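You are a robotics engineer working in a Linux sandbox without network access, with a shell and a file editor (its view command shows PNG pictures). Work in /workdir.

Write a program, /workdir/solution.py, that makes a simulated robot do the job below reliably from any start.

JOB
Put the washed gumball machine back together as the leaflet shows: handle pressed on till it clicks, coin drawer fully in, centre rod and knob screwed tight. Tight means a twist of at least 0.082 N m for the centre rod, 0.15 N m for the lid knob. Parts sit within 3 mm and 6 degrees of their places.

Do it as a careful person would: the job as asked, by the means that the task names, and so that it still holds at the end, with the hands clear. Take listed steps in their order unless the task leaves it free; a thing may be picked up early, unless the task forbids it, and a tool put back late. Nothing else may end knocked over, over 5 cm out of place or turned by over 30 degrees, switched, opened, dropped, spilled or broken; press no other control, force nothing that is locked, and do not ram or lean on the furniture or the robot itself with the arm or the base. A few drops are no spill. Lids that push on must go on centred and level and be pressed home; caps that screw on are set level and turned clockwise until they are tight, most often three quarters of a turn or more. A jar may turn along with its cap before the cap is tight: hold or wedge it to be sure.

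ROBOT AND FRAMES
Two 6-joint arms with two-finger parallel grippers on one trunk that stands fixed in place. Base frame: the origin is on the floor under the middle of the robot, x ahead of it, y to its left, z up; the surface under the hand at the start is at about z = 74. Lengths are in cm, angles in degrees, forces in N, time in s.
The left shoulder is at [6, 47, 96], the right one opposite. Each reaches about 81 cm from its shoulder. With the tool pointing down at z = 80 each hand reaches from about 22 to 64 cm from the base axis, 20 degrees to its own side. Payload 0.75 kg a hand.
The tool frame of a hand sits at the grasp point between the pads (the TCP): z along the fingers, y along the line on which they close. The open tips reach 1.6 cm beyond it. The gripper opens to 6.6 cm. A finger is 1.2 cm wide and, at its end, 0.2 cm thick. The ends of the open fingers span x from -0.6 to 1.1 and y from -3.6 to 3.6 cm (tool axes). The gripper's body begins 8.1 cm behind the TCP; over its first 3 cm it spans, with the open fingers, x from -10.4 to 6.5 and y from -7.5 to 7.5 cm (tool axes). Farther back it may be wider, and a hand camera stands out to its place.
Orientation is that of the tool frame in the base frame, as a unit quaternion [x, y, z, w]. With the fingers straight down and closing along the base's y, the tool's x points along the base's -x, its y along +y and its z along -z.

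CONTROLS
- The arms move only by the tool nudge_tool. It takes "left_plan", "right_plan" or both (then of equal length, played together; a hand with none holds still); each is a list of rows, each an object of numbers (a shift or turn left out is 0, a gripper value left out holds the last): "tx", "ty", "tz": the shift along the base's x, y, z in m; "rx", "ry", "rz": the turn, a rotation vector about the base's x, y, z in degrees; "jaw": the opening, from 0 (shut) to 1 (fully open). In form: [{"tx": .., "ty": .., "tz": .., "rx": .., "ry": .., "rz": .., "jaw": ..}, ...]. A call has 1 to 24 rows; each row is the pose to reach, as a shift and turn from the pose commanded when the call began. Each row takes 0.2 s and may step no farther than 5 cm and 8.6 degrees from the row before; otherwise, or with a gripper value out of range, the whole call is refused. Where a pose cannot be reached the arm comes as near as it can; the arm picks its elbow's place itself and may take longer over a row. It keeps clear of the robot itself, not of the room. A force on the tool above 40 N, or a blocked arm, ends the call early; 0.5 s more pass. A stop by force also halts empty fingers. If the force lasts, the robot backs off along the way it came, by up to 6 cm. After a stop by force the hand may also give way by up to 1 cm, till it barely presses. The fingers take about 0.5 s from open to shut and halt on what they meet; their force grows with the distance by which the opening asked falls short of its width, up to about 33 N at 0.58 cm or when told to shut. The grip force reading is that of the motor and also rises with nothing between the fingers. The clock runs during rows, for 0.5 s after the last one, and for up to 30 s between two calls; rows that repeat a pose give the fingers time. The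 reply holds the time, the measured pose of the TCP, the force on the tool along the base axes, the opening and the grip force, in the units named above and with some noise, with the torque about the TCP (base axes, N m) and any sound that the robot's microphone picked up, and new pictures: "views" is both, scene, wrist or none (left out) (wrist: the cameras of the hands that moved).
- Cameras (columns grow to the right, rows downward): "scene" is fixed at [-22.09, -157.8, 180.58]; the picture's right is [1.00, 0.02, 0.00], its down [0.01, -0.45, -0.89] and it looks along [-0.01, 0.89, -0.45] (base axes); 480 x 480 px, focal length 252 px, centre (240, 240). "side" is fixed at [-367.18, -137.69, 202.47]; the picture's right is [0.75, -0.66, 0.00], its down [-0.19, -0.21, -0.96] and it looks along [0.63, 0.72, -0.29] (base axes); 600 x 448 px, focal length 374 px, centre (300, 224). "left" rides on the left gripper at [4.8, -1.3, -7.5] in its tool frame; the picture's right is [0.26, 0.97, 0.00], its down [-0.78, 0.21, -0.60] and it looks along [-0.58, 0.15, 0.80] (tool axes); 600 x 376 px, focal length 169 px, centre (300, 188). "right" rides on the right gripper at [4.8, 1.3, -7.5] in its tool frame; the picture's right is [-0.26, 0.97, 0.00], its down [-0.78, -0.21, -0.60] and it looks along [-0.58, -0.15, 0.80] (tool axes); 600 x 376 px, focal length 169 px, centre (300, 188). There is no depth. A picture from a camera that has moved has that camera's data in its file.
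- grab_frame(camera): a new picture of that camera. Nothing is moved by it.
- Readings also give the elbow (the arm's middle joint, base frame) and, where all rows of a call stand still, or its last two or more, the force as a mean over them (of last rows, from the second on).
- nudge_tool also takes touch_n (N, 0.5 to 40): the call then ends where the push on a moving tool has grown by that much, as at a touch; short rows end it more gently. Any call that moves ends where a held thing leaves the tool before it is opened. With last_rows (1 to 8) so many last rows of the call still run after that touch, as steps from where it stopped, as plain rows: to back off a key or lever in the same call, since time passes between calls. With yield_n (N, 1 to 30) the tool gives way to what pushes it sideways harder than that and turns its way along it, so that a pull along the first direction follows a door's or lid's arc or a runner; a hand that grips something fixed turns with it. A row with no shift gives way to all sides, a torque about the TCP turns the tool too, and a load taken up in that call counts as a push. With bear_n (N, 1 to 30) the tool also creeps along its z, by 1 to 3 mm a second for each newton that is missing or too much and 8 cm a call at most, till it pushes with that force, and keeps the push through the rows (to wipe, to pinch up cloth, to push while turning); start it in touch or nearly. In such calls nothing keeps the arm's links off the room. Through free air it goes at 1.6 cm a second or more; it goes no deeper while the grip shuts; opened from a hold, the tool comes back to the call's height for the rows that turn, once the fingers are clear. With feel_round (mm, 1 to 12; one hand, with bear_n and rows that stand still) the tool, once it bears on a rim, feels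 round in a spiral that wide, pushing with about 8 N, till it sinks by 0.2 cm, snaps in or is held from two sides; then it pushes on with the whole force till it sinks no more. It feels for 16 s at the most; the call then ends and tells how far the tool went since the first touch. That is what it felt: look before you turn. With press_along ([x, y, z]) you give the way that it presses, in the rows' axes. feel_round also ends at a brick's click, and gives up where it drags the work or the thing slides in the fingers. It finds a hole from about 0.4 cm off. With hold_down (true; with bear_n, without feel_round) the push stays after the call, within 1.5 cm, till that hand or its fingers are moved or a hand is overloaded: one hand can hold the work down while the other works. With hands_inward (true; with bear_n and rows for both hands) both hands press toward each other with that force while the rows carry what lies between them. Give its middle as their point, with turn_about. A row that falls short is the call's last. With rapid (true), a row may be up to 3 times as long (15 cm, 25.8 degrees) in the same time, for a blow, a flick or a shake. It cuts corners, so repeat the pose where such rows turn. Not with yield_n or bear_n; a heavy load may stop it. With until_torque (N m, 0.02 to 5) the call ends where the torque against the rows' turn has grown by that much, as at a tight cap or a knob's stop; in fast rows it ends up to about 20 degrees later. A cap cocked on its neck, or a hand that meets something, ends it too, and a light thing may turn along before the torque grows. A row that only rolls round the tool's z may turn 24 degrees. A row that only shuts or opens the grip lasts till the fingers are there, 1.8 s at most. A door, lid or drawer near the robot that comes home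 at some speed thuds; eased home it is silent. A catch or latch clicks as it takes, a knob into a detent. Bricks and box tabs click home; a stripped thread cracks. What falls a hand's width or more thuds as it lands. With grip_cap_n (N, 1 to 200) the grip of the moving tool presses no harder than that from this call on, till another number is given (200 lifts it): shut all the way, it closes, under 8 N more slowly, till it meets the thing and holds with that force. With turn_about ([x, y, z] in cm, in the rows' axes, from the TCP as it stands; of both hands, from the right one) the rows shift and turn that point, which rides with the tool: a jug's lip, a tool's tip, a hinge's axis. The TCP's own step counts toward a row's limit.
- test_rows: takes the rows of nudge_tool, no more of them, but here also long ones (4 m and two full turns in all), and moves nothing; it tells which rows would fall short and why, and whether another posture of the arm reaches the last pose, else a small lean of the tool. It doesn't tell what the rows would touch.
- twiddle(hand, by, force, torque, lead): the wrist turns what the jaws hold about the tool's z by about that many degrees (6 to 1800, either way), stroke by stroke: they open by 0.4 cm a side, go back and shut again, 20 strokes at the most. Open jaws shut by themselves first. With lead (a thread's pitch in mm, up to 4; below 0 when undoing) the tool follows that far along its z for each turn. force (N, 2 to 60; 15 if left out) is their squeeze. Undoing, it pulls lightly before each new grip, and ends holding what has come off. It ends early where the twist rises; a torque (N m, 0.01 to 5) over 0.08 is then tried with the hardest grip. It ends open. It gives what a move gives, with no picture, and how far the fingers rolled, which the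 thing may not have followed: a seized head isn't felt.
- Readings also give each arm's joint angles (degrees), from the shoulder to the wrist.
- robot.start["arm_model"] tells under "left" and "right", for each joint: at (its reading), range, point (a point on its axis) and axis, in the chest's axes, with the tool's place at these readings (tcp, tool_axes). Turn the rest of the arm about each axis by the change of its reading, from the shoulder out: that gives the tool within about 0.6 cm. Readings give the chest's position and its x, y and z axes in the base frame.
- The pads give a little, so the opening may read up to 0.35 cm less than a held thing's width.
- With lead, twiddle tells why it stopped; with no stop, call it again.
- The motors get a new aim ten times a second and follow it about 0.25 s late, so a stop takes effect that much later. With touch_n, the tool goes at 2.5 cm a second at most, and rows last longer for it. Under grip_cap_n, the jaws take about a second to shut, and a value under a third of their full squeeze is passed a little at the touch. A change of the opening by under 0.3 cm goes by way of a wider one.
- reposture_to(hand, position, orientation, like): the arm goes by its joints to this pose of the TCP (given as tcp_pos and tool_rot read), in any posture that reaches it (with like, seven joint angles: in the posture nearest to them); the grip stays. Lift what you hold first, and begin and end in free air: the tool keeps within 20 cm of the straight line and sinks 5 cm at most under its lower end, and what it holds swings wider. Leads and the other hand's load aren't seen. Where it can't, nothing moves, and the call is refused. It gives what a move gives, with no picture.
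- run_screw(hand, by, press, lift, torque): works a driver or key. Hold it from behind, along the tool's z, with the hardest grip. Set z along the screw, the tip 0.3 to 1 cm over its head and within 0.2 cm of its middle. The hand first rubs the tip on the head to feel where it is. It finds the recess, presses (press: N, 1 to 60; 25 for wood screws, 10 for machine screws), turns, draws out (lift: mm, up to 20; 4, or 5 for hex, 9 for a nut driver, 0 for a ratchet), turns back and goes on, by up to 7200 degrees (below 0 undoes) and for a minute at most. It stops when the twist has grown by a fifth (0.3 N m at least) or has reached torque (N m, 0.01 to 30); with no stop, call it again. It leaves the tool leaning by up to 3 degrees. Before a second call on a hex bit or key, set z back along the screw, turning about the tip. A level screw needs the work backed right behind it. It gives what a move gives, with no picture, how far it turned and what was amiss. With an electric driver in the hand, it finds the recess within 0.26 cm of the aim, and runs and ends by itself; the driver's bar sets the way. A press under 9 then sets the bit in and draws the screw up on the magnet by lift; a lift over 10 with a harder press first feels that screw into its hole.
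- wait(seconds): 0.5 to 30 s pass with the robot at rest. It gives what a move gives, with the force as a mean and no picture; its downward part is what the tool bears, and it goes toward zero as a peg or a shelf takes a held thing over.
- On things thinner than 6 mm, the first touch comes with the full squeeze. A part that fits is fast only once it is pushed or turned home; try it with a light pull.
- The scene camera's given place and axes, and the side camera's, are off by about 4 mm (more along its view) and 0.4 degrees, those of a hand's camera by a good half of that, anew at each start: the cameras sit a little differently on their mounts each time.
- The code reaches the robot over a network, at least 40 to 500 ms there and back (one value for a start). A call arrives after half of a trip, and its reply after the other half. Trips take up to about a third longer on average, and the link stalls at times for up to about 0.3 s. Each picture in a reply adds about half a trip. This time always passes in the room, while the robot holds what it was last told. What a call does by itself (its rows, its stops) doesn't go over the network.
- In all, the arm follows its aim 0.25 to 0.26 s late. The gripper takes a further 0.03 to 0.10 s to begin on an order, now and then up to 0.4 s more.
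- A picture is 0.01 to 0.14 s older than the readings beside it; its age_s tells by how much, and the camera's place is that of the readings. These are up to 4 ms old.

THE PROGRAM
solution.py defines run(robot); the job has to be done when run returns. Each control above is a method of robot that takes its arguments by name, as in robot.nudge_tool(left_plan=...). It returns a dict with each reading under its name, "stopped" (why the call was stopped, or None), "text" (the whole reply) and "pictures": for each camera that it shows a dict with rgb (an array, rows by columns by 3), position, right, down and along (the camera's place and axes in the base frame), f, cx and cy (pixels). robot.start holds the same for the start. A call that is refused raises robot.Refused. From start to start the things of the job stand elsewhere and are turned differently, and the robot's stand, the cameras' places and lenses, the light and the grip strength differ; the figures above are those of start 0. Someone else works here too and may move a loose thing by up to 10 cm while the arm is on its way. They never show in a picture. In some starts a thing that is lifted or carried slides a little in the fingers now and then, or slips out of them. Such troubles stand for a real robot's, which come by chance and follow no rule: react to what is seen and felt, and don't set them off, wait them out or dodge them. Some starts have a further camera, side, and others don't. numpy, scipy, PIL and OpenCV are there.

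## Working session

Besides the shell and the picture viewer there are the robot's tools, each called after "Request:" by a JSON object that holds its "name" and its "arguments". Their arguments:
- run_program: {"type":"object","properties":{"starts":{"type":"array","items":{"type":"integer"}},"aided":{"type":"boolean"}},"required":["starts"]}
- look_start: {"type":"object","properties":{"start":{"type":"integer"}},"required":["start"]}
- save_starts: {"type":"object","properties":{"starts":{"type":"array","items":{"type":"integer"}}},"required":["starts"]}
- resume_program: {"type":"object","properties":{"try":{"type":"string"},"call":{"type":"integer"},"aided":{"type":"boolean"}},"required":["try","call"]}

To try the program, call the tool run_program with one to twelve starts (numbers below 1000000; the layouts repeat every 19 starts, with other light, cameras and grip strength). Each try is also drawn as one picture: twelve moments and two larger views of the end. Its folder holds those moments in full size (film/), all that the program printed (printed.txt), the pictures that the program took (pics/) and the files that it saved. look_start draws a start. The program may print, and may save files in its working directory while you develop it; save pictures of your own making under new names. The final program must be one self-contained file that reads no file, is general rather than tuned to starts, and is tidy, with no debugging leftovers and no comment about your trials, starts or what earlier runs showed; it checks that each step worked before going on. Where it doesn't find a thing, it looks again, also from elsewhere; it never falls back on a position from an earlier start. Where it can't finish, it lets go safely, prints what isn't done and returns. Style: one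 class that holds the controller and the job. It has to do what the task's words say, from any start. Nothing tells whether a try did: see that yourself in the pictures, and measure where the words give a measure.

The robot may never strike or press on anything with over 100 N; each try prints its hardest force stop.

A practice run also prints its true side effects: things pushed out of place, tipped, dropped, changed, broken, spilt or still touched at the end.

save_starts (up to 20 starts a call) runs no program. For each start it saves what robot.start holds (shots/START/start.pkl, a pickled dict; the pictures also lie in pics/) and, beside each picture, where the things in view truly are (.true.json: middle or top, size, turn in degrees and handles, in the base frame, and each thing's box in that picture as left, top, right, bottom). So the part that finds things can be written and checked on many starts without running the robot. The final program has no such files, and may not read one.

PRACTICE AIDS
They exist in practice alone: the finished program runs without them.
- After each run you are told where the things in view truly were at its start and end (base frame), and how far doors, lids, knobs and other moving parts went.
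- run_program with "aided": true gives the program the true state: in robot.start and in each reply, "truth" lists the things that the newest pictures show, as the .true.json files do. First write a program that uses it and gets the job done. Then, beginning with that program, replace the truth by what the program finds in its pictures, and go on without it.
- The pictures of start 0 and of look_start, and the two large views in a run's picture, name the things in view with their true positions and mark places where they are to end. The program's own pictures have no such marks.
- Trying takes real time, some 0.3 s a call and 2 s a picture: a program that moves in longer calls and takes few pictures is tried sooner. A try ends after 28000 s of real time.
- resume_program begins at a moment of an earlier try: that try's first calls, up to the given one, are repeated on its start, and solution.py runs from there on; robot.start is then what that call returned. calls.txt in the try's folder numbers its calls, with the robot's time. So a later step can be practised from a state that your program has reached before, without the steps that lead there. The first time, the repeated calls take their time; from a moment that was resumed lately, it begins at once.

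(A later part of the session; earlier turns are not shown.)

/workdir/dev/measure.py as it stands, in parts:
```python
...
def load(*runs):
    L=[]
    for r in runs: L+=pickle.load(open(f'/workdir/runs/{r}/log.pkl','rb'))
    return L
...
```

```bash
cd /workdir && grep -v -E "head pan" runs/031_start50/notes.txt | grep -B6 -A1 -E "was missed|lies askew" | cut -c1-190
```

```text
[938 c410 p77] INSTALL handle
[938 c410 p77] MOVE globe 5.56 [ 46.35 -49.23]
[938 c410 p77]   take globe right lean 40.00 cost 5.56
[952 c413 p78]    fit globe pic 77 score 0.69 weight 190.04 share 0.60 off [ 0.05 -0.2   0.03 -0.11 -0.17 -0.11] sd [0.1 0.1 0.1 0.2 0.2 1.2]
[955 c415 p79]    fit globe pic 78 score 0.70 weight 207.12 share 0.58 off [ 0.03 -0.12  0.02  0.04 -0.16 -0.05] sd [0.1 0.1 0.1 0.2 0.2 1.2]
[971 c422 p79]   gaps [0.02, 0.0]
[971 c422 p79] TROUBLE the globe was missed lose < lose < take < take < pick
[977 c425 p79] FIND globe
--
[989 c429 p80] INSTALL handle
[989 c429 p80] MOVE globe 5.25 [ 47.99 -49.57]
[989 c429 p80]   take globe right lean 40.00 cost 5.25
[1009 c433 p81]    fit globe pic 80 score 0.63 weight 261.40 share 0.70 off [ 0.28  0.1   0.03  0.29 -0.34 -1.13] sd [0.2 0.2 0.1 0.2 0.2 2.4]
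[1011 c435 p82]    fit globe pic 81 score 0.64 weight 242.64 share 0.64 off [ 0.13  0.05  0.03  0.31 -0.37 -0.18] sd [0.1 0.1 0.1 0.2 0.2 1.6]
[1027 c442 p82]   gaps [0.02, 0.0]
[1027 c442 p82] TROUBLE the globe was missed lose < lose < take < take < pick
[1032 c445 p82] FIND body
--
[1332 c567 p102] INSTALL wheel
[1332 c567 p102] MOVE wheel 1.61 [ 36.07 -29.8 ]
[1332 c567 p102]   take wheel right lean 10.00 cost 1.61
[1345 c570 p103]    fit wheel pic 102 score 0.94 weight 131.83 share 0.78 off [ 0.07 -0.04  0.07 -0.03 -0.06 -0.04] sd [0.1 0.1 0.1 0.2 0.2 0.5]
[1348 c572 p104]    fit wheel pic 103 score 0.91 weight 132.90 share 0.78 off [ 0.04 -0.04  0.04 -0.06 -0.03 -0.16] sd [0.1 0.1 0.1 0.2 0.2 0.4]
[1365 c579 p104]   gaps [0.02, 2.89]
[1365 c579 p104] TROUBLE the dispensing wheel was missed lose < lose < take < take < pick
[1371 c582 p104] FIND wheel
--
[1373 c584 p105] INSTALL wheel
[1373 c584 p105] MOVE wheel 1.65 [ 30.85 -26.25]
[1373 c584 p105]   take wheel right lean 10.00 cost 1.65
[1380 c586 p106]    fit wheel pic 105 score 0.92 weight 141.80 share 0.82 off [-0.01  0.    0.07 -0.03  0.02 -0.03] sd [0.1 0.1 0.1 0.2 0.2 0.6]
[1382 c588 p107]    fit wheel pic 106 score 0.88 weight 132.52 share 0.76 off [ 0.01  0.02  0.03 -0.06  0.03 -0.18] sd [0.1 0.1 0.1 0.2 0.2 0.4]
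[1397 c595 p107]   gaps [0.0, 2.89]
[1397 c595 p107] TROUBLE the dispensing wheel was missed lose < lose < take < take < pick
[1403 c598 p107] FIND body
--
[1423 c604 p109] INSTALL wheel
[1423 c604 p109] MOVE wheel 1.60 [ 32.08 -28.63]
[1423 c604 p109]   take wheel right lean 10.00 cost 1.60
[1440 c608 p110]    fit wheel pic 109 score 0.91 weight 140.47 share 0.81 off [ 0.07 -0.11  0.06 -0.07  0.03 -0.12] sd [0.2 0.2 0.1 0.2 0.2 0.5]
[1442 c610 p111]    fit wheel pic 110 score 0.85 weight 142.11 share 0.81 off [ 0.01 -0.05  0.06 -0.09  0.06 -0.1 ] sd [0.1 0.1 0.1 0.2 0.2 0.4]
[1456 c617 p111]   gaps [0.01, 0.01]
[1456 c617 p111] TROUBLE the dispensing wheel was missed lose < lose < take < take < pick
[1461 c620 p111] FIND wheel
--
[1614 c705 p131] DONE wheel
[1614 c705 p131] INSTALL baffle
[1614 c705 p131]   take baffle right lean 20.00 cost 1.16
[1629 c709 p132]    fit baffle pic 131 score 0.74 weight 154.20 share 0.74 off [ 0.03 -0.07 -0.03 -0.06  0.1  -0.22] sd [0.1 0.1 0.1 0.2 0.2 0.5]
[1631 c711 p133]    fit baffle pic 132 score 0.69 weight 155.44 share 0.72 off [ 0.02 -0.02 -0.05 -0.01  0.08 -0.01] sd [0.1 0.1 0.1 0.2 0.2 0.3]
[1646 c718 p133]   gaps [0.02, 0.01]
[1646 c718 p133] TROUBLE the baffle plate was missed lose < lose < take < take < pick
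[1651 c721 p133] FIND baffle
--
[1656 c723 p134]    truth baffle [64.5, -59.2, 74.7] yaw 138.00 tilt 0 [74.0, 75.5]
[1656 c723 p134] INSTALL baffle
[1656 c723 p134]   take baffle right lean 10.00 cost 1.26
[1663 c725 p135]    fit baffle pic 134 score 0.74 weight 155.86 share 0.75 off [-0.07 -0.02 -0.02 -0.05  0.13 -0.22] sd [0.1 0.2 0.1 0.2 0.2 0.5]
[1665 c727 p136]    fit baffle pic 135 score 0.70 weight 157.22 share 0.73 off [ 0.01  0.01 -0.02 -0.07  0.12 -0.1 ] sd [0.1 0.1 0.1 0.2 0.2 0.4]
[1682 c734 p136]   gaps [0.01, 0.01]
[1682 c734 p136] TROUBLE the baffle plate was missed lose < lose < take < take < pick
[1687 c737 p136] FIND body
--
[1712 c742 p138]    truth baffle [64.5, -59.2, 74.7] yaw 138.00 tilt 0 [74.0, 75.5]
[1712 c742 p138] INSTALL baffle
[1712 c742 p138]   take baffle right lean 10.00 cost 1.35
[1721 c745 p139]    fit baffle pic 138 score 0.74 weight 164.64 share 0.83 off [-0.05 -0.04 -0.02  0.01  0.1   0.2 ] sd [0.1 0.2 0.1 0.2 0.2 0.5]
[1724 c747 p140]    fit baffle pic 139 score 0.71 weight 155.85 share 0.76 off [-0.01  0.05  0.01  0.02  0.1   0.04] sd [0.1 0.1 0.1 0.2 0.2 0.3]
[1740 c754 p140]   gaps [0.0, 0.01]
[1740 c754 p140] TROUBLE the baffle plate was missed lose < lose < take < take < pick
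[1745 c757 p140] FIND baffle
--
[1840 c799 p151]    fit baffle pic 150 score 0.27 weight 180.76 share 0.86 off [-0.36 -0.    0.09  1.58  0.25  0.  ] sd [0.1 0.1 0.1 1.5 1.5 1.5]
[1840 c799 p151]    fit baffle pic 150 score 0.20 weight 190.73 share 0.90 off [-0.17 -0.03  0.01  3.78 -2.45 -1.11] sd [0.1 0.1 0.1 1.5 1.5 1.5]
[1840 c799 p151]    fit baffle pic 150 score 0.53 weight 189.77 share 0.90 off [-0.56 -0.01 -0.05 -0.89  3.58  2.49] sd [0.1 0.1 0.1 1.5 1.5 1.5]
[1840 c799 p151]    fit baffle pic 150 score 0.27 weight 190.73 share 0.90 off [-0.05 -0.01  0.07  0.33 -2.2  -0.69] sd [0.1 0.1 0.1 1.5 1.5 1.5]
[1840 c799 p151]   inspected baffle [-0.59  0.01  0.4  -0.16 10.95  2.87]
[1840 c799 p151]       TRUE baffle in body [ 0.51 -0.02  9.3 ] yaw -177.00 tilt 11 body [33.4, -11.1, 78.5] -108.00 0
[1840 c799 p151] TROUBLE the baffle plate lies askew install < install < persist
[1846 c802 p151] INSTALL baffle
```

```bash
cd /workdir && grep -v -E "head pan|   fit " runs/031_start50/notes.txt | cut -c1-170 | head -75; python - <<'E'
import pickle,numpy as np
np.set_printoptions(precision=2,suppress=True,linewidth=200)
D=pickle.load(open('/workdir/runs/031_start50/log.pkl','rb'))
for w in D['wr']:
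    if 570<=w['call']<=580: print(w['call'],w['side'],w['ok'],w['known'],w['read'],w['aim']-w['read'],w['F'])
for r in D['rec'][::25]:
    if r['side']=='right': print(r['fr'].T.ravel(),r['short'])
print(D['state']['estimate'][:37])
E
```

```text
[165 c51 p18] INSTALL drawer
[165 c51 p18] DRAG right [ 50.99 -12.85] -35.69 14.51
[165 c51 p18]   take body right lean -10.00 cost 14.51
[185 c59 p20]     gap 0.69 of 0.70
[205 c68 p24]   <nudge_tool> right hand out of reach, approached as far as the arm can: row 3 (row 3: joint 6 at its end (1 is at the shoulder); short by 0.8 cm and 1.0 d
[211 c72 p25]   now [ 51.62 -13.74] -35.82
[211 c72 p25]    truth body [51.2, -14.0, 78.5] yaw -36.00 tilt 0 [74.0, 83.0]
[211 c72 p25] DRAG right [ 46.  -10.5] -80.82 0.43
[211 c72 p25]   take body right lean 0.00 cost 0.43
[245 c84 p27]     gap 0.72 of 0.70
[261 c93 p30]   now [ 46.73 -10.66] -81.22
[261 c93 p30]    truth body [46.2, -10.6, 78.5] yaw -81.00 tilt 0 [74.0, 83.0]
[261 c93 p30]   take drawer right lean 25.00 cost 2.28
[282 c104 p32]     gap 1.09 of 1.12
[285 c106 p33]   fetched drawer hold [-0.13  0.06 -0.06  0.7  -0.53 -0.65]
[331 c133 p36]      offset enter [5.73 0.21 0.62] [-0.1 -3.8  3.6] [ 4. -6. -3.]
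[331 c133 p36]     stir
[337 c135 p37]      offset enter [5.3  0.25 0.78] [-0.8 -1.1  3.1] [ 1.  6. -2.]
[337 c135 p37]      offset push_home [5.3  0.25 0.78] [-0.8 -1.1  3.1] [ 1.  6. -2.]
[352 c143 p41]      offset push_home [0.05 0.02 0.02] [-0.6 -0.1  0. ] [-3. 14. -3.]
[358 c147 p42]   inspected drawer [ 0.07 -0.03 -0.08 -0.72  0.35 -0.16]
[358 c147 p42]       TRUE drawer in body [ 4.01 -0.02  1.9 ] yaw 0.00 tilt 0 body [46.2, -10.6, 78.5] -81.00 0
[358 c147 p42] DONE drawer
[358 c147 p42] INSTALL chute
[358 c147 p42]   take chute right lean 30.00 cost 1.36
[376 c154 p44]     gap 3.12 of 3.10
[378 c156 p45]   fetched chute hold [0.01 0.08 0.01 0.2  0.04 0.06]
[434 c185 p48]      offset enter [ 0.07 -0.07  7.49] [-0.1  0.2 -0.2] [-5.  4. -4.]
[434 c185 p48]      offset push_home [ 0.07 -0.07  7.49] [-0.1  0.2 -0.2] [-5.  4. -4.]
[449 c195 p53]      offset push_home [-0.04  0.02  0.04] [ 0.6  0.4 -0.5] [-4. -0.  3.]
[458 c201 p55]   inspected chute [ 0.   -0.07  0.08 -1.73 -0.52  0.48]
[458 c201 p55]       TRUE chute in body [ 0.09 -6.98  2.3 ] yaw 1.00 tilt 0 body [46.2, -10.6, 78.5] -82.00 0
[458 c201 p55] DONE chute
[458 c201 p55] INSTALL plate
[458 c201 p55]   take plate right lean 35.00 cost 4.98
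[494 c214 p57]     gap 2.95 of 3.00
[496 c216 p58]   fetched plate hold [-0.01  0.53 -0.39 -0.05 -0.1  -0.76]
[565 c244 p61]      offset enter [-0.9   0.34  5.23] [2.6 2.6 0.5] [-5.  3.  1.]
[565 c244 p61]     stir
[570 c246 p62]      offset enter [-0.5   0.36  5.22] [ 2.6  2.5 -0.3] [-7.  2. -0.]
[629 c270 p63]      offset enter [-0.66  0.6   5.25] [ 7.2  1.9 -0.5] [1. 2. 1.]
[629 c270 p63]     stir
[635 c272 p64]      offset enter [-0.85  0.62  5.25] [2.4 3.1 0.1] [-5.  4. -1.]
[693 c296 p65]      offset enter [-0.58  0.72  5.31] [ 2.1  3.  -0.5] [ 0. -1.  3.]
[693 c296 p65]     stir
[698 c298 p66]      offset enter [-0.86  0.57  5.22] [2.1 2.6 0.1] [-8.  5. -1.]
[753 c322 p67]      offset enter [-0.35  0.56  5.19] [ 2.1  2.  -0.1] [ 5. -4.  0.]
[753 c322 p67]     stir
[758 c324 p68]      offset enter [-0.65  0.65  5.2 ] [ 2.   2.5 -0. ] [-8.  4.  0.]
[812 c348 p69]      offset enter [-0.39  0.58  5.22] [ 3.   2.1 -0.7] [ 2. -1.  3.]
[812 c348 p69]     stir
[817 c350 p70]      offset enter [-0.54  0.51  5.17] [ 1.5  2.4 -0.4] [-3.  1.  0.]
[869 c374 p71]      offset enter [-0.29  0.07  4.72] [-2.5  2.1 -0.7] [ 3. -5.  1.]
[869 c374 p71]     stir
[874 c376 p72]      offset enter [-0.42  0.22  4.64] [-5.6  2.3 -0.8] [ 0. -1. -2.]
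[922 c400 p73]      offset enter [-0.03  0.01  4.23] [-1.1  1.  -0.6] [ 0.  0. -2.]
[922 c400 p73]      offset push_home [-0.03  0.01  4.23] [-1.1  1.  -0.6] [ 0.  0. -2.]
[932 c406 p76]      offset push_home [ 0.02 -0.14  0.07] [-0.5  0.5 -1.3] [  8. -11.   3.]
[938 c410 p77]   inspected plate [ 0.04  0.04  0.11  2.4  -1.15  0.04]
[938 c410 p77]       TRUE plate in body [ 0.07 -6.37  6.4 ] yaw 1.00 tilt 91 body [46.2, -10.6, 78.5] -82.00 0
[938 c410 p77] DONE plate
[938 c410 p77] INSTALL handle
[938 c410 p77] MOVE globe 5.56 [ 46.35 -49.23]
[938 c410 p77]   take globe right lean 40.00 cost 5.56
[971 c422 p79]   gaps [0.02, 0.0]
[971 c422 p79] TROUBLE the globe was missed lose < lose < take < take < pick
[977 c425 p79] FIND globe
[989 c429 p80]   found [57.97  3.58 74.03] 1.52
[989 c429 p80]    truth globe [58.1, 3.6, 79.0] yaw 20.00 tilt 0 [74.0, 84.0]
[989 c429 p80] INSTALL handle
[989 c429 p80] MOVE globe 5.25 [ 47.99 -49.57]
[989 c429 p80]   take globe right lean 40.00 cost 5.25
[1027 c442 p82]   gaps [0.02, 0.0]
[1027 c442 p82] TROUBLE the globe was missed lose < lose < take < take < pick
[1032 c445 p82] FIND body
571 right True True [  59.     44.36   73.7    -2.91   52.66 -126.41] [ 1.13 -1.94 -2.28 -1.5   1.5   2.62] [-5.0, -8.2, -1.0]
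573 right True True [  58.99   46.86   72.41   -3.09   51.12 -126.19] [ 1.02 -1.86 -1.8  -1.67  1.61  2.78] [3.6, 7.1, 2.9]
574 right True True [  58.67   46.8    72.56   -1.62   50.53 -128.01] [ 0.95 -1.65 -1.6  -1.75  1.69  2.94] [2.4, 5.6, 0.6]
575 right True True [  58.87   46.61   72.89   -1.54   50.2  -128.47] [ 0.61 -1.29 -1.62 -1.46  1.84  2.9 ] [-1.5, 1.8, 4.9]
576 right True True [  58.71   46.55   73.02   -1.36   50.11 -128.33] [ 0.71 -1.02 -1.6  -1.67  1.87  2.74] [-0.8, 1.8, 5.7]
577 right True True [  58.6    46.39   73.31   -1.48   50.21 -128.24] [ 0.8  -0.66 -1.77 -1.63  1.82  2.76] [-4.7, -4.3, 6.7]
578 right True True [  58.79   46.61   72.9    -1.57   50.4  -128.39] [ 0.64 -0.68 -1.31 -1.67  1.71  3.04] [-0.2, 2.4, 6.9]
579 right True True [  58.41   46.82   72.96   -1.56   50.53 -128.09] [ 1.02 -0.89 -1.38 -1.68  1.58  2.74] [4.7, 6.4, 6.9]
580 right True True [  58.13   46.83   72.94    3.26   49.59 -132.44] [ 1.   -1.45 -1.71 -1.84  1.26  3.2 ] [2.6, 6.5, 2.4]
[-0.03  0.26 -0.31  0.01  0.15 -0.05  0.2   0.84  0.55  0.1   0.2   0.31] [ 0.03 -0.   -0.   -0.02 -0.1  -0.07]
[ 0.63 -1.43  0.27  0.63  1.19  1.08  0.21  0.84  0.39  0.34  0.44  0.23] [ 0.    0.01 -0.16  0.51 -0.17  0.23]
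[ 1.22 -2.15  0.09  0.77  0.71  1.04  0.24  1.1   0.84  0.3   0.44  0.29] [-0.71 -0.11 -1.82  4.31 -1.3  -6.33]
[ 0.54 -1.64 -2.14  3.14 -0.31 -1.33  0.14  0.54  0.26  0.34  0.33  0.34] [-0.07 -0.03 -0.16  2.8   0.16 -4.5 ]
[ 0.53 -1.59 -1.82  4.76 -0.37 -3.23  0.1   0.68  0.22  0.19  0.4   0.34] [ 0.24  1.47  0.12 -6.03  0.26  5.72]
[ 0.78  0.15 -1.8   2.33  1.15 -0.77  0.24  0.31  0.44  0.33  0.16  0.31] [-0.05  0.23 -0.06 -3.38 -0.17  2.57]
[ 0.41 -1.99 -1.39  3.59 -0.51 -1.73  0.12  0.43  0.22  0.34  0.44  0.34] [ 0.    0.01  0.09  0.56 -0.41 -2.51]
[ 1.08  0.   -1.58 -0.48  1.72  2.06  0.17  0.35  0.7   0.34  0.29  0.32] [-0.09  0.01 -0.03 -0.82 -0.13 -0.01]
[ 1.22  0.17 -3.32 -0.8   3.66  1.75  0.21  0.61  0.46  0.19  0.33  0.21] [ 0.    0.03 -0.32  0.22 -0.05 -0.03]
[ 0.97 -2.45  0.4  -0.15  1.11  1.7   0.25  0.37  0.84  0.33  0.44  0.34] [ 0.07  0.01  2.9  -0.99 -2.28  0.6 ]
[ 1.01 -0.24 -0.55 -0.05  1.47  1.51  0.34  0.52  0.61  0.3   0.29  0.34] [-0.16  0.27 -0.59  0.97  0.2  -0.11]
[ 1.19 -0.31 -1.87 -0.57  1.87  2.31  0.33  0.86  0.84  0.34  0.3   0.34] [ 0.07  0.03 -0.91 -0.43  0.54  0.12]
[ 1.37 -0.23 -2.42 -1.01  1.93  2.59  0.19  0.78  0.45  0.26  0.23  0.19] [ 0.12  0.1  -0.16 -0.02  0.08  0.15]
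[ 0.73 -0.1  -0.95 -0.43  1.04  1.9   0.34  0.62  0.76  0.34  0.43  0.32] [-0.71 -0.04  0.46  0.44 -0.73 -2.17]
[ 0.    0.02 -0.04  0.11  0.01  0.01  0.18  0.73  0.46  0.23  0.27  0.26] [ 0.03  0.03  0.3   0.11 -0.17 -0.09]
[ 0.34  0.35 -0.49 -0.85 -0.06 -6.61  0.   -0.   -0.03  0.05  0.14  0.    0.02  0.01  0.05  0.01  0.01 -0.08  0.    0.21 -0.04 -0.02 -0.85 -1.47  0.   -0.04  0.11  0.07 -0.07  0.    0.01  0.06  0.02
  0.04 -0.19 -0.17 73.97]
```

```bash
cd /workdir && ls && wc -l src/* && cat src/a_head.py src/b_shapes.py src/c_parts.py src/d_arm.py
```

```text
dev
pics
runs
shots
solution.py
src
src_029
start0
   111 src/a_head.py
   144 src/b_shapes.py
   134 src/c_parts.py
   144 src/d_arm.py
   238 src/e_vision.py
   112 src/f_holds.py
   478 src/g_core.py
   228 src/h_planning.py
   158 src/i_handling.py
   311 src/j_fitting.py
   187 src/k_finding.py
    66 src/y_job.py
  2311 total
"""Puts the gumball machine together, guided by part models that are fitted to the hand cameras' pictures.

Lengths are in cm and angles in degrees. A pose is a 4 x 4 matrix; most functions also take stacks of them.
"""
from contextlib import contextmanager
from itertools import product
from types import SimpleNamespace

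import cv2
import numpy as np
from scipy.sparse.csgraph import dijkstra
from scipy.spatial import cKDTree
from scipy.spatial.transform import Rotation

X, Y, Z = np.eye(3)
TABLE = 74.0


# ---------------------------------------------------------------- poses

def norm(v):
    return np.linalg.norm(v, axis=-1)


def dot(a, b):
    return (a * b).sum(-1)


def unit(v):
    return v / np.maximum(norm(v), 1e-9)[..., None]


def wrap(angle, period=360):
    return (angle + period / 2) % period - period / 2


def angle_between(a, b):
    return np.degrees(np.arccos(np.clip(dot(unit(a), unit(b)), -1, 1)))


def turn(vector):
    """Rotation matrix of a rotation vector."""
    vector = np.asarray(vector, float)
    return Rotation.from_rotvec(vector.reshape(-1, 3), degrees=True).as_matrix().reshape(vector.shape + (3,))


def rotvec(p):
    return Rotation.from_matrix(p[..., :3, :3].reshape(-1, 3, 3)).as_rotvec(degrees=True).reshape(p.shape[:-2] + (3,))


def pose(position=(0, 0, 0), rotation=np.eye(3)):
    out = np.zeros(np.broadcast_shapes(np.shape(position)[:-1], rotation.shape[:-2]) + (4, 4))
    out[..., :3, :3], out[..., :3, 3], out[..., 3, 3] = rotation, position, 1
    return out


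def shift(x=0, y=0, z=0):
    return pose(np.stack(np.broadcast_arrays(x, y, z), -1))


def spin(axis, angle):
    """Turn about X, Y or Z."""
    a, k = np.radians(angle), int(axis.argmax())
    i, j = (k + 1) % 3, (k + 2) % 3
    out = np.zeros(np.shape(a) + (4, 4))
    out[..., k, k] = out[..., 3, 3] = 1
    out[..., i, i] = out[..., j, j] = np.cos(a)
    out[..., j, i], out[..., i, j] = np.sin(a), -np.sin(a)
    return out


def inverse(p):
    back = np.swapaxes(p[..., :3, :3], -1, -2)
    return pose(-(back @ p[..., :3, 3:])[..., 0], back)


def carry(p, points):
    """Points (or one point) of a frame, as they lie when the frame has pose p."""
    points = np.asarray(points, float)
    return points @ np.swapaxes(p[..., :3, :3], -1, -2) + (p[..., :3, 3] if points.ndim == 1 or p.ndim == 2 else p[..., None, :3, 3])


def moved(p, step):
    """The pose after a step (three shifts, three turns) in its own axes."""
    return p @ pose(step[..., :3], turn(step[..., 3:]))


def step_between(a, b):
    d = inverse(a) @ b
    return np.concatenate([d[..., :3, 3], rotvec(d)], -1)


def spread(*sigmas):
    """Covariance of a step; two values stand for all shifts and all turns."""
    return np.diag(np.repeat(sigmas, 6 // len(sigmas)) ** 2.0)


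def seen_from(p, covariance):
    """Covariance of a frame's step, as the step of the frame that has pose p in it."""
    back, lever = p[:3, :3].T, np.cross(p[:3, 3], np.eye(3))
    m = np.block([[back, np.radians(back @ lever)], [np.zeros((3, 3)), back]])
    return m @ covariance @ m.T


def heading(p):
    return np.degrees(np.arctan2(p[..., 1, 0] - p[..., 0, 1], p[..., 0, 0] + p[..., 1, 1]))


def grid(*axes):
    """All combinations of the values, as one flat array for each axis."""
    return [a.ravel() for a in np.meshgrid(*axes, indexing='ij')]

# ---------------------------------------------------------------- shapes
# A shape is a pair: triangles that hide what lies behind them, and edge segments that show in a picture.
# A segment is a row of: start, end, the two face normals beside it, and its rounding.
# A rounding below zero marks the outline of a turned surface, whose place depends on the view;
# such a row holds the surface's normal, its axis and the radii at both ends.

NO_FACES, NO_EDGES = np.zeros((0, 3, 3)), np.zeros((0, 15))
SOFT = 0.12  # an edge this round shows only where it borders the shape


def segment(a, b, n1=(0, 0, 0), n2=None, rounding=0.0, radii=(0, 0)):
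    return np.r_[a, b, n1, n1 if n2 is None else n2, rounding, radii]


def join(*shapes):
    return (np.concatenate([s[0] for s in shapes]).reshape(-1, 3, 3), np.concatenate([s[1] for s in shapes]))


def placed(p, shape):
    s = shape[1].copy()
    s[:, 0:3], s[:, 3:6] = carry(p, s[:, 0:3]), carry(p, s[:, 3:6])
    s[:, 6:9], s[:, 9:12] = s[:, 6:9] @ p[:3, :3].T, s[:, 9:12] @ p[:3, :3].T
    return carry(p, shape[0]), s


def plain(shape):
    """The shape without its edges."""
    return shape[0], NO_EDGES


def wire(shape):
    """The shape's edges alone."""
    return NO_FACES, shape[1]


def lines(points, normal=(0, 0, 0), closed=False):
    points = list(points) + list(points[:1] if closed else [])
    return NO_FACES, np.array([segment(a, b, normal) for a, b in zip(points, points[1:])])


def arc(radius, z, start=0, end=360, centre=(0, 0), pieces=24):
    a = np.radians(np.linspace(start, end, pieces + 1))
    r = radius / np.cos((a[1] - a[0]) / 2)
    return np.c_[centre[0] + r * np.cos(a), centre[1] + r * np.sin(a), np.full(len(a), z)]


def prism(corners, z0, z1, side=0.0, top=0.0, foot=0.0):
    """Upright prism over a convex, anticlockwise outline; side, top and foot round its edges."""
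    low, high = (np.c_[np.array(corners, float), np.full(len(corners), z)] for z in (z0, z1))
    ahead = unit(np.roll(low, -1, 0) - low)
    out = np.cross(ahead, Z)
    faces, edges = [], []
    for i in range(len(low)):
        j = (i + 1) % len(low)
        faces += [(low[i], low[j], high[j]), (low[i], high[j], high[i])]
        if 0 < i < len(low) - 1:
            faces += [(high[0], high[i], high[j]), (low[0], low[j], low[i])]
        inset = side * (out[i] + out[i - 1]) / (1 + out[i] @ out[i - 1])
        edges.append(segment(low[i] - inset + Z * foot, high[i] - inset - Z * top, out[i], out[i - 1], side))
        for ring, up, r in ((high, Z, top), (low, -Z, foot)):
            inset = r * (out[i] + up)
            edges.append(segment(ring[i] - inset + side * ahead[i], ring[j] - inset - side * ahead[i], out[i], up, r))
    return np.array(faces), np.array(edges)


def box(x0, x1, y0, y1, z0, z1, **rounding):
    return prism([(x0, y0), (x1, y0), (x1, y1), (x0, y1)], z0, z1, **rounding)


def lathe(profile, sides=20, crease=25):
    """Turned shape about z. The profile (radius, height) runs up the outside and down the inside."""
    profile = np.array(profile, float)
    along = unit(np.diff(profile, axis=0))
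    normals = np.c_[along[:, 1], -along[:, 0]]
    a = np.linspace(0, 2 * np.pi, sides + 1)
    rings = [np.c_[r * np.cos(a), r * np.sin(a), np.full(sides + 1, z)] for r, z in profile]
    faces, edges = [], []
    for k, n in enumerate(normals):
        p, q = rings[k], rings[k + 1]
        faces += [np.stack([p[:-1], p[1:], q[1:]], 1), np.stack([p[:-1], q[1:], q[:-1]], 1)]
        if n[0] > 0.3:
            edges += [segment(p[0], q[0], (n[0], 0, n[1]), Z, r, profile[k:k + 2, 0]) for r in (-1, -2)]
    for k, (r, z) in enumerate(profile):
        before, after = normals[max(k - 1, 0)], normals[min(k, len(normals) - 1)]
        soft = SOFT * (0 < k < len(normals) and before @ after > np.cos(np.radians(crease)))
        inset = soft * unit(before + after)
        ring = arc(r - inset[0], z - inset[1], pieces=12 if r < 0.95 else 20 if r < 2.5 else 40)
        for p, q in zip(ring, ring[1:]) if r > 0 else ():
            out = unit((p + q) * (1, 1, 0))
            edges.append(segment(p, q, out * before[0] + Z * before[1], out * after[0] + Z * after[1], soft))
    return np.concatenate(faces), np.array(edges)


def sampled(shape, spacing, contrast=3.0):
    """Model of a shape: its triangles, points along its edges, and the contrast at which an edge counts half."""
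    faces, s = shape
    length = norm(s[:, 3:6] - s[:, 0:3])
    count = np.maximum(1, np.round(length / spacing)).astype(int) if np.isscalar(spacing) else spacing
    part = np.concatenate([(np.arange(n) + 0.5) / n for n in count])[:, None]
    s = np.repeat(s, count, 0)
    faces = faces[norm(np.cross(faces[:, 1] - faces[:, 0], faces[:, 2] - faces[:, 0])) > 1e-6]
    return dict(faces=faces, point=s[:, 0:3] + part * (s[:, 3:6] - s[:, 0:3]), along=unit(s[:, 3:6] - s[:, 0:3]),
                n1=s[:, 6:9], n2=s[:, 9:12], rounding=s[:, 12], count=count, spacing=np.repeat(length / count, count),
                radius=s[:, 13] + part[:, 0] * (s[:, 14] - s[:, 13]), contrast=contrast)


def outline(model, eye):
    """Edge points as seen from eye: place, direction, which way is outward and whether they face it."""
    p, t, n1, n2, r = (model[k] for k in ('point', 'along', 'n1', 'n2', 'rounding'))
    sight = eye - p
    front1, front2 = ((n * sight).sum(1) + 1e-9 > np.maximum(r, 0) for n in (n1, n2))
    border, facing = front1 != front2, front1 | front2
    graze = unit(np.cross(t, sight))
    graze *= np.sign((graze * (n1 + n2)).sum(1))[:, None]
    out = np.where(border[:, None], graze, unit(n1 + n2))
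    p, t = p + np.maximum(r, 0)[:, None] * out, t.copy()
    facing &= border | (r < SOFT)
    turned = r < 0
    if turned.any():
        axis, radial, radius = n2[turned], unit(n1[turned] - n2[turned] * dot(n1, n2)[turned, None]), model['radius'][turned]
        centre = p[turned] - radial * radius[:, None]
        rise, slope = dot(eye - centre, axis), dot(n1, n2)[turned]
        toward = eye - centre - axis * rise[:, None]
        cosine = (radius - rise * slope / np.sqrt(1 - slope ** 2)) / np.maximum(norm(toward), 1e-6)
        a = ((2 * r[turned] + 3) * np.arccos(np.clip(cosine, -1, 1)))[:, None]
        side = unit(toward) * np.cos(a) + np.cross(axis, unit(toward)) * np.sin(a)
        p[turned] = centre + side * radius[:, None]
        t[turned] = side * dot(t[turned], radial)[:, None] + axis * dot(t[turned], axis)[:, None]
        out[turned] = side * np.sqrt(1 - slope ** 2)[:, None] + axis * slope[:, None]
        facing[turned] = np.abs(cosine) < 0.99
    return p, t, out, facing


def hidden(points, faces, slack):
    """Which points lie behind a triangle; both are in the camera's frame."""
    a, b, c = faces[:, 0], faces[:, 1], faces[:, 2]
    volume = (a * np.cross(b, c)).sum(1)
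    a, b, c, volume = (v[volume < 0] for v in (a, b, c, volume))
    rays = unit(points).astype(np.float32)
    u, v, w = (rays @ np.cross(p, q).T.astype(np.float32) for p, q in ((a, b), (b, c), (c, a)))
    limit = (norm(points) - slack).astype(np.float32)[:, None]
    return ((u <= 0) & (v <= 0) & (w <= 0) & ((u + v + w) * limit < volume.astype(np.float32))).any(1)



# ---------------------------------------------------------------- the parts
# Each part's frame lies under its middle as it stands on the table. The body's front is its -y side.

def rectangle(x0, x1, y0, y1, z=0.0, normal=(0, 0, 0)):
    return lines([(x0, y0, z), (x1, y0, z), (x1, y1, z), (x0, y1, z)], normal, closed=True)


def mirrored(x0, x1, *rest, **rounding):
    return join(box(x0, x1, *rest, **rounding), box(-x1, -x0, *rest, **rounding))


def body_shape():
    half, bore, floor, notch = 5.5, 4.8, 6.2, 0.95
    start = np.degrees(np.arcsin(notch / bore))
    rim = arc(bore, 9, start, 180 - start, pieces=12)
    inner = rim[:, :2]
    outer = inner * half / np.abs(inner).max(1)[:, None]
    outer[[0, 3, 9, 12]] = (half, notch), (half, half), (-half, half), (-half, notch)
    cut = [(x, y, z) for x in (inner[0, 0], half) for y, z in ((-notch, 9), (-notch, 8.2), (notch, 8.2), (notch, 9))]
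    wall = join(*[plain(prism([inner[i], outer[i], outer[i + 1], inner[i + 1]], floor, 9)) for i in range(12)],
                plain(box(bore, half, -notch, notch, floor, 8.2)), lines(rim), lines(cut[:4]), lines(cut[4:]),
                lines([cut[3], cut[7], (half, 5.1, 9)]), lines([cut[0], cut[4], (half, -5.1, 9)]),
                lines([(-5.1, half, 9), (5.1, half, 9)]))
    sides = box(-half, half, -half, half, 0, 9, side=0.44)[1][np.arange(12) % 3 != 1]
    front, flank = spin(X, 90), spin(Z, 90) @ spin(X, 90)
    return join(plain(box(-half, half, -half, half, 0, floor)), wall, placed(spin(Z, 180), wall), (NO_FACES, sides),
                lines(arc(bore - 0.02, floor)), lines(arc(1.12, floor + 0.02, centre=(0, -3), pieces=16)),
                lathe([(0.71, floor), (0.71, 8.2), (0.31, 8.2), (0.31, 8.19)], 10),
                placed(flank, join(rectangle(-4.02, 4.02, 3.84, 6.43, half, Z), rectangle(-2.1, 2.1, 0.6, 2.9, half, Z))),
                placed(front, rectangle(-1.3, 1.3, 1.18, 3.38, half, Z)),
                mirrored(2.6, 3.11, -6, -half, 0, 8.5), mirrored(2.1, 3.11, -6.3, -6, 0, 8.5),
                box(-2.6, 2.6, -6.3, -half, 0, 0.5))


def drawer_shape():
    return join(box(-4.05, 1.68, -1.98, 1.98, 0, 2.19, side=0.25), box(1.68, 1.94, -2.4, 2.4, 0, 2.7),
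                box(1.94, 4.05, -0.56, 0.56, 0.75, 2.17, side=0.1, top=0.1, foot=0.1), rectangle(-3.8, 1.42, -1.72, 1.72, 2.19))


def chute_shape():
    frame = join(mirrored(1.28, 2.5, 1.12, 1.5, 0, 3.4), box(-2.5, 2.5, 1.12, 1.5, 0, 0.73),
                 box(-2.5, 2.5, 1.12, 1.5, 2.88, 3.4), box(-1.27, 1.27, -1.5, 1.12, 0.17, 0.4))
    window = join(*[placed(spin(X, 90), rectangle(-1.28, 1.28, 0.73, 2.88, -y)) for y in (1.12, 1.5)])
    return join(plain(frame), wire(box(-2.5, 2.5, 1.12, 1.5, 0, 3.4)), window,
                mirrored(1.27, 1.55, -1.5, 1.12, 0.17, 2.16), box(-1.27, 1.27, -1.5, -1.2, 0.17, 1.38))


def plate_shape():
    shaft = join(lathe([(0.9, 0.39), (0.9, 0.7), (0, 0.7)]), box(-0.3, 0.3, -0.3, 0.3, 0.7, 1.6, top=0.08))
    return join(box(-2.5, 2.5, -2.39, 2.39, 0, 0.39), box(-1.5, 1.5, 1, 2.33, 0.39, 1.68, side=0.06, top=0.06),
                rectangle(-1.42, 1.42, 1.08, 2.3, 1.69), placed(shift(0, -0.91), shaft))


def handle_shape():
    return join(box(-1.9, 1.9, -0.54, 0.54, 1.12, 2.39, side=0.25, top=0.25, foot=0.25),
                box(-0.7, 0.7, -0.7, 0.7, 0, 1.06))


def wheel_shape():
    holes = [placed(spin(Z, a), lines(arc(1.1, 1, centre=(3, 0), pieces=14))) for a in (0, 120, 240)]
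    return join(lathe([(4.6, 0), (4.6, 1), (1.39, 1), (1.39, 1.98), (0.83, 1.98), (0.83, 0)]), *holes)


def baffle_shape():
    half = join(box(4.55, 5.4, -0.85, 0.85, 0, 0.29), rectangle(-1.39, 1.39, 1.62, 3.89, 0.29))
    return join(lathe([(4.6, 0), (4.6, 0.29), (1.13, 0.29), (1.13, 1.5), (0.5, 1.5), (0.5, 0)]),
                half, placed(spin(Z, 180), half))


def rod_shape():
    return join(lathe([(0.3, 0), (0.3, 2.1)], 8), prism(carry(spin(Z, np.arange(30, 360, 60)), X * 0.7)[:, :2], 2.1, 11.45),
                lathe([(0.3, 11.45), (0.3, 13.9), (0, 14)], 8))


def rest_shape():
    return join(box(-3, 3, -3, 3, 0, 0.5), lathe([(1.59, 0.5), (1.59, 3), (0, 3)]))


def ring_shape():
    return lathe([(4.7, 0), (4.7, 0.3), (5.5, 0.3), (5.5, 1.6), (4.95, 1.6), (4.95, 0.7), (4.2, 0.7), (4.2, 0.27)], 32)


def globe_shape():
    outer = np.array([(4.8, 0), (4.8, 1.07), (5.56, 2), (6.11, 3.2), (6.34, 4.4), (6.23, 5.6), (5.88, 6.8), (5.02, 7.9),
                      (3.99, 9.25), (3.99, 10)])
    inner = outer - (0.29, 0)
    shell, lining = lathe(np.r_[inner[:1], outer, inner[::-1], outer[:1]], crease=179)[1], lathe(inner)[1]
    return NO_FACES, np.r_[shell[shell[:, 12] != 0], lining[lining[:, 12] < 0]]


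def lid_shape():
    return lathe([(4.55, 0), (4.55, 0.89), (1.32, 1.23), (1.32, 2.31), (0.39, 2.31), (0.39, 1)])


def knob_shape():
    return lathe([(1.28, 0), (1.28, 1.38), (0.85, 1.7), (0, 1.8)])


def solid(x, y, z, rounded=False):
    """Upright block, or cylinder, between the given bounds; the hands keep clear of these."""
    low, high = np.transpose([(-v, v) if np.isscalar(v) else v for v in (x, y, z)]).astype(float)
    return SimpleNamespace(middle=(low + high) / 2, half=(high - low) / 2, radius=rounded * (high[0] - low[0]) / 2)


def disc(radius, z0, z1):
    return solid(radius, radius, (z0, z1), rounded=True)


def part(title, shape, spacing, solids, seat=None, period=360, contrast=3.0):
    """Seat is the part's pose in the finished machine, period the turn after which it looks the same (0: round)."""
    return SimpleNamespace(title=title, shape=shape, spacing=spacing, model=sampled(shape, spacing, contrast),
                           solids=solids, seat=seat, period=period, reach=norm(shape[1][:, :2]).max())


PARTS = dict(
    body=part('body', body_shape(), 0.4, [solid(5.5, 5.5, (0, 9)), solid(3.1, (-6.3, -5.5), (0, 8.5))], np.eye(4)),
    drawer=part('coin drawer', drawer_shape(), 0.2, [solid((-4.05, 1.94), 2.4, (0, 2.7)), solid((1.94, 4.05), 0.6, (0, 2.2))],
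                shift(3.84, 0, 0.6)),
    chute=part('chute', chute_shape(), 0.2, [solid(2.5, (1.1, 1.5), (0, 3.4)), solid(1.55, 1.5, (0, 2.2))],
               shift(0, -7.06, 0.5)),
    plate=part('coin plate', plate_shape(), 0.2, [solid(2.5, 2.4, (0, 0.4)), solid(1.5, (-1.3, 2.4), (0, 1.7))],
               shift(0, -5.555, 6.29) @ spin(X, 90)),
    handle=part('handle', handle_shape(), 0.12, [solid(1.9, 0.7, (0, 2.4))], shift(0, -6.255, 5.38) @ spin(X, 90), 180),
    wheel=part('dispensing wheel', wheel_shape(), 0.35, [disc(4.6, 0, 1), disc(1.4, 0, 2)], shift(z=6.2), 120),
    baffle=part('baffle plate', baffle_shape(), 0.35, [disc(4.6, 0, 0.3), solid(5.4, 0.85, (0, 0.3)), disc(1.15, 0, 1.5)],
                shift(z=8.2), 180),
    rod=part('centre rod', rod_shape(), 0.25, [disc(0.7, 0, 14)], shift(z=7.6), 60),
    ring=part('globe ring', ring_shape(), 0.4, [disc(5.5, 0, 1.6)], shift(z=8.6), 0),
    globe=part('globe', globe_shape(), 0.4, [disc(4.8, 0, 1), disc(6.4, 1, 8), disc(4.4, 8, 10)], shift(z=9.3), 0, 1.3),
    lid=part('lid', lid_shape(), 0.35, [disc(4.55, 0, 1.2), disc(1.32, 0, 2.3)], shift(z=18.6), 0),
    knob=part('lid knob', knob_shape(), 0.15, [disc(1.3, 0, 1.8)], shift(z=20.9), 0),
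    rest=part('rod rest', rest_shape(), 0.3, [solid(3, 3, (0, 0.5)), disc(1.6, 0, 3)], period=90))


# ---------------------------------------------------------------- the arms

SIDES = {'right': 1, 'left': -1}
UPPER_ARM, FOREARM, HAND, BEND = 30.585, 30.0, 19.97, 11.23
LOWEST, HIGHEST = np.array([-175, -104, 2, -175, -105, -175.]), np.array([175, 70, 178, 175, 126, 175.])
PLAY = np.array([0.17, 0.55, 0.42, 0.17, 0.22, 0.17])  # how far a joint's aim must lead before friction lets it go
DROOP = np.array([0, -0.17, -0.09, -0.7, -0.45, 0])  # how far it must lead for each N m of the arm's weight
DRAG = np.array([0, 0.075, 0, 0, 0, 0])  # how that weight adds to the play
GIVE = np.array([0.31, 0.31, 0.31, 0.75, 0.75, 3.8])  # how far a joint yields to each N m
OPEN = 6.6
PINCH = np.array([0.35, 0, 1.0])  # where the fingertips hold a thing, in the tool's frame


def shoulder(side):
    return np.array([6, -47 * SIDES[side], 96.])


def links(side, q):
    """Poses of the upper arm, forearm, wrist and tool."""
    s, q = SIDES[side], np.moveaxis(q, -1, 0)
    upper = pose(shoulder(side)) @ spin(Z, s * q[0]) @ spin(Y, q[1] + BEND)
    fore = upper @ shift(z=UPPER_ARM) @ spin(Y, q[2] - BEND)
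    wrist = fore @ shift(z=FOREARM) @ spin(Z, s * q[3]) @ spin(Y, q[4])
    return upper, fore, wrist, wrist @ shift(z=HAND) @ spin(Z, s * q[5])


def tool_at(side, q):
    return links(side, q)[3]


def postures(side, tool):
    """The two sets of joint angles that reach a tool pose (wrist bent either way); NaN where out of reach."""
    s, w = SIDES[side], carry(tool, -HAND * Z) - shoulder(side)
    d = np.where(norm(w) < UPPER_ARM + FOREARM, np.maximum(norm(w), 2), np.nan)
    swing, drop = np.degrees(np.arctan2(w[..., 1], w[..., 0])), angle_between(w, Z)
    up, down = (np.degrees(np.arccos((a * a + d * d - b * b) / (2 * a * d)))
                for a, b in ((UPPER_ARM, FOREARM), (FOREARM, UPPER_ARM)))
    m = inverse(spin(Z, swing) @ spin(Y, drop + down)) @ tool
    return np.stack([np.stack([s * swing, drop - up - BEND, up + down + BEND,
                               s * np.degrees(np.arctan2(f * m[..., 1, 2], f * m[..., 0, 2])),
                               f * np.degrees(np.arccos(np.clip(m[..., 2, 2], -1, 1))),
                               s * np.degrees(np.arctan2(f * m[..., 2, 1], -f * m[..., 2, 0]))], -1) for f in (1, -1)])


def posture_near(side, tool, q):
    both = postures(side, tool)
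    both = q + wrap(both - q)
    first = np.abs(both[0] - q).sum(-1) < np.abs(both[1] - q).sum(-1)
    return np.where(first[..., None], both[0], both[1])


def leeway(q):
    """How far the joints are from their limits, a stretched elbow and a straight wrist; negative if out of reach."""
    room = np.minimum(np.minimum(q - LOWEST, HIGHEST - q).min(-1), np.minimum(q[..., 2] - 22, np.abs(q[..., 4]) - 10))
    return np.nan_to_num(room, nan=-99)


def stiffness_cost(q):
    """Cost of pushing or pulling with a nearly stretched arm, whose friction reads as a great force."""
    return 8 * np.exp((38 - q[..., 2]) / 10)


def gravity_loads(side, q):
    """Rough torque of the arm's own weight on each joint (N m)."""
    upper, fore, wrist, _ = links(side, q)
    masses = [(0.8, carry(upper, 20 * Z)), (0.8, carry(fore, 15 * Z)), (0.9, carry(wrist, 8 * Z))]
    loads = np.zeros(np.shape(q))
    for joint, frame, axis, first in ((1, upper, 1, 0), (2, fore, 1, 1), (3, fore, 2, 2), (4, wrist, 1, 2)):
        lever = sum(mass * (middle - frame[..., :3, 3]) for mass, middle in masses[first:])
        loads[..., joint] = 0.0981 * dot(np.cross(lever, -Z), frame[..., :3, axis])
    return loads * [1, 1, 1, SIDES[side], 1, 1]


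def lead_for(side, q, force):
    """By how much the joints' aim must lead for the tool to push with this force (N)."""
    tools = tool_at(side, q + np.r_[np.zeros((1, 6)), np.eye(6)] * 0.01)
    return GIVE * ((tools[1:, :3, 3] - tools[0, :3, 3]) @ force) / np.radians(1)


def true_angles(side, errors, q):
    """Joint angles corrected for the offsets of their readings and for their sag."""
    return q + errors[..., :6] + errors[..., 6:12] * gravity_loads(side, q)


def read_angles(side, state):
    """The joint readings, refined with the more finely given places of tool and elbow."""
    given = np.delete(state[side + '_joint angles'], 2).astype(float)
    tool = pose(state[side + '_tcp_pos'], Rotation.from_quat(state[side + '_tool_rot']).as_matrix())
    q = given + np.r_[np.zeros((1, 6)), np.eye(6)] * 0.01
    _, fore, _, tools = links(side, q)
    misfit = np.c_[step_between(tool, tools) / np.repeat([0.01, 0.05], 3),
                   (fore[:, :3, 3] - state[side + '_elbow']) / 0.03, (q - given) / 0.04]
    return given - 0.01 * np.linalg.lstsq((misfit[1:] - misfit[0]).T, misfit[0], rcond=None)[0]


def hand_balls(side, gap):
    """Balls (x, y, z, radius) that cover the hand; the first six are the fingers' ends."""
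    finger = [(0.37, 0.2, 1.1, 0.45), (0.3, 0.4, 0, 0.75), (0.15, 0.8, -1.8, 1.25), (0, 1.3, -4, 1.9), (0.6, 1.6, -6.2, 2.4)]
    balls = [(x, s * (gap / 2 + y), z, r) for x, y, z, r in finger for s in (1, -1)]
    balls += [(0, y, -9.9, 2.2) for y in (-5.8, -3, 0, 3, 5.8)] + [(4.7, 1.3 * SIDES[side], -8.8, 1.9)]
    balls += [(x, y, -12, 2.9) for x in (-4, -7.8) for y in (-1.7, 1.7)]
    return np.array(balls + [(0, 0, -13.5, 4), (0, 0, -19, 4.2)])


def arm_balls(side, q, hand):
    """Middles and radii of the balls that cover hand and arm."""
    upper, fore, _, tool = links(side, q)
    middles = [carry(tool, hand[:, :3]), carry(fore, np.outer([0, 7, 14, 20, 25], Z)), carry(upper, np.outer([10, 20], Z))]
    return np.concatenate(middles, -2), np.r_[hand[:, 3], 5.5, 4.5, 4, 4, 4, 5.5, 5.5]


def distance_to(block, points):
    d = np.abs(points - block.middle) - block.half + (block.radius, block.radius, 0)
    flat = norm(np.maximum(d[..., :2], 0)) + np.minimum(d[..., :2].max(-1), 0) - block.radius
    return np.hypot(np.maximum(flat, 0), np.maximum(d[..., 2], 0)) + np.minimum(np.maximum(flat, d[..., 2]), 0)


def balls_of(blocks, size=1.2):
    """Balls that cover some blocks."""
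    balls = []
    for b in blocks:
        r = min(b.half.min() + 0.15, size)
        room = np.maximum(b.half - r + 0.1, 0)
        points = np.transpose(grid(*[np.linspace(-v, v, int(np.ceil(v / 1.6)) + 1) for v in room]))
        if b.radius:
            points[:, :2] *= np.minimum(1, room[0] / np.maximum(norm(points[:, :2]), 1e-6))[:, None]
        outermost = (np.abs(points) > room - 0.01)[:, room > 0.5].any(1) | (norm(points[:, :2]) > room[0] - 0.01)
        balls.append(np.c_[points[outermost] + b.middle, np.full(outermost.sum(), r)])
    return np.concatenate(balls)


def balls_at(name, place):
    """Balls that cover a part at this pose."""
    balls = balls_of(PARTS[name].solids)
    return np.c_[carry(place, balls[:, :3]), balls[:, 3]]


def balls_are_fine(balls):
    return np.r_[balls[:, 3] < 1.3, np.zeros(7, bool)]


TOP_HEAVY = ('body', 'globe', 'rod', 'ring', 'wheel', 'baffle', 'lid')
```

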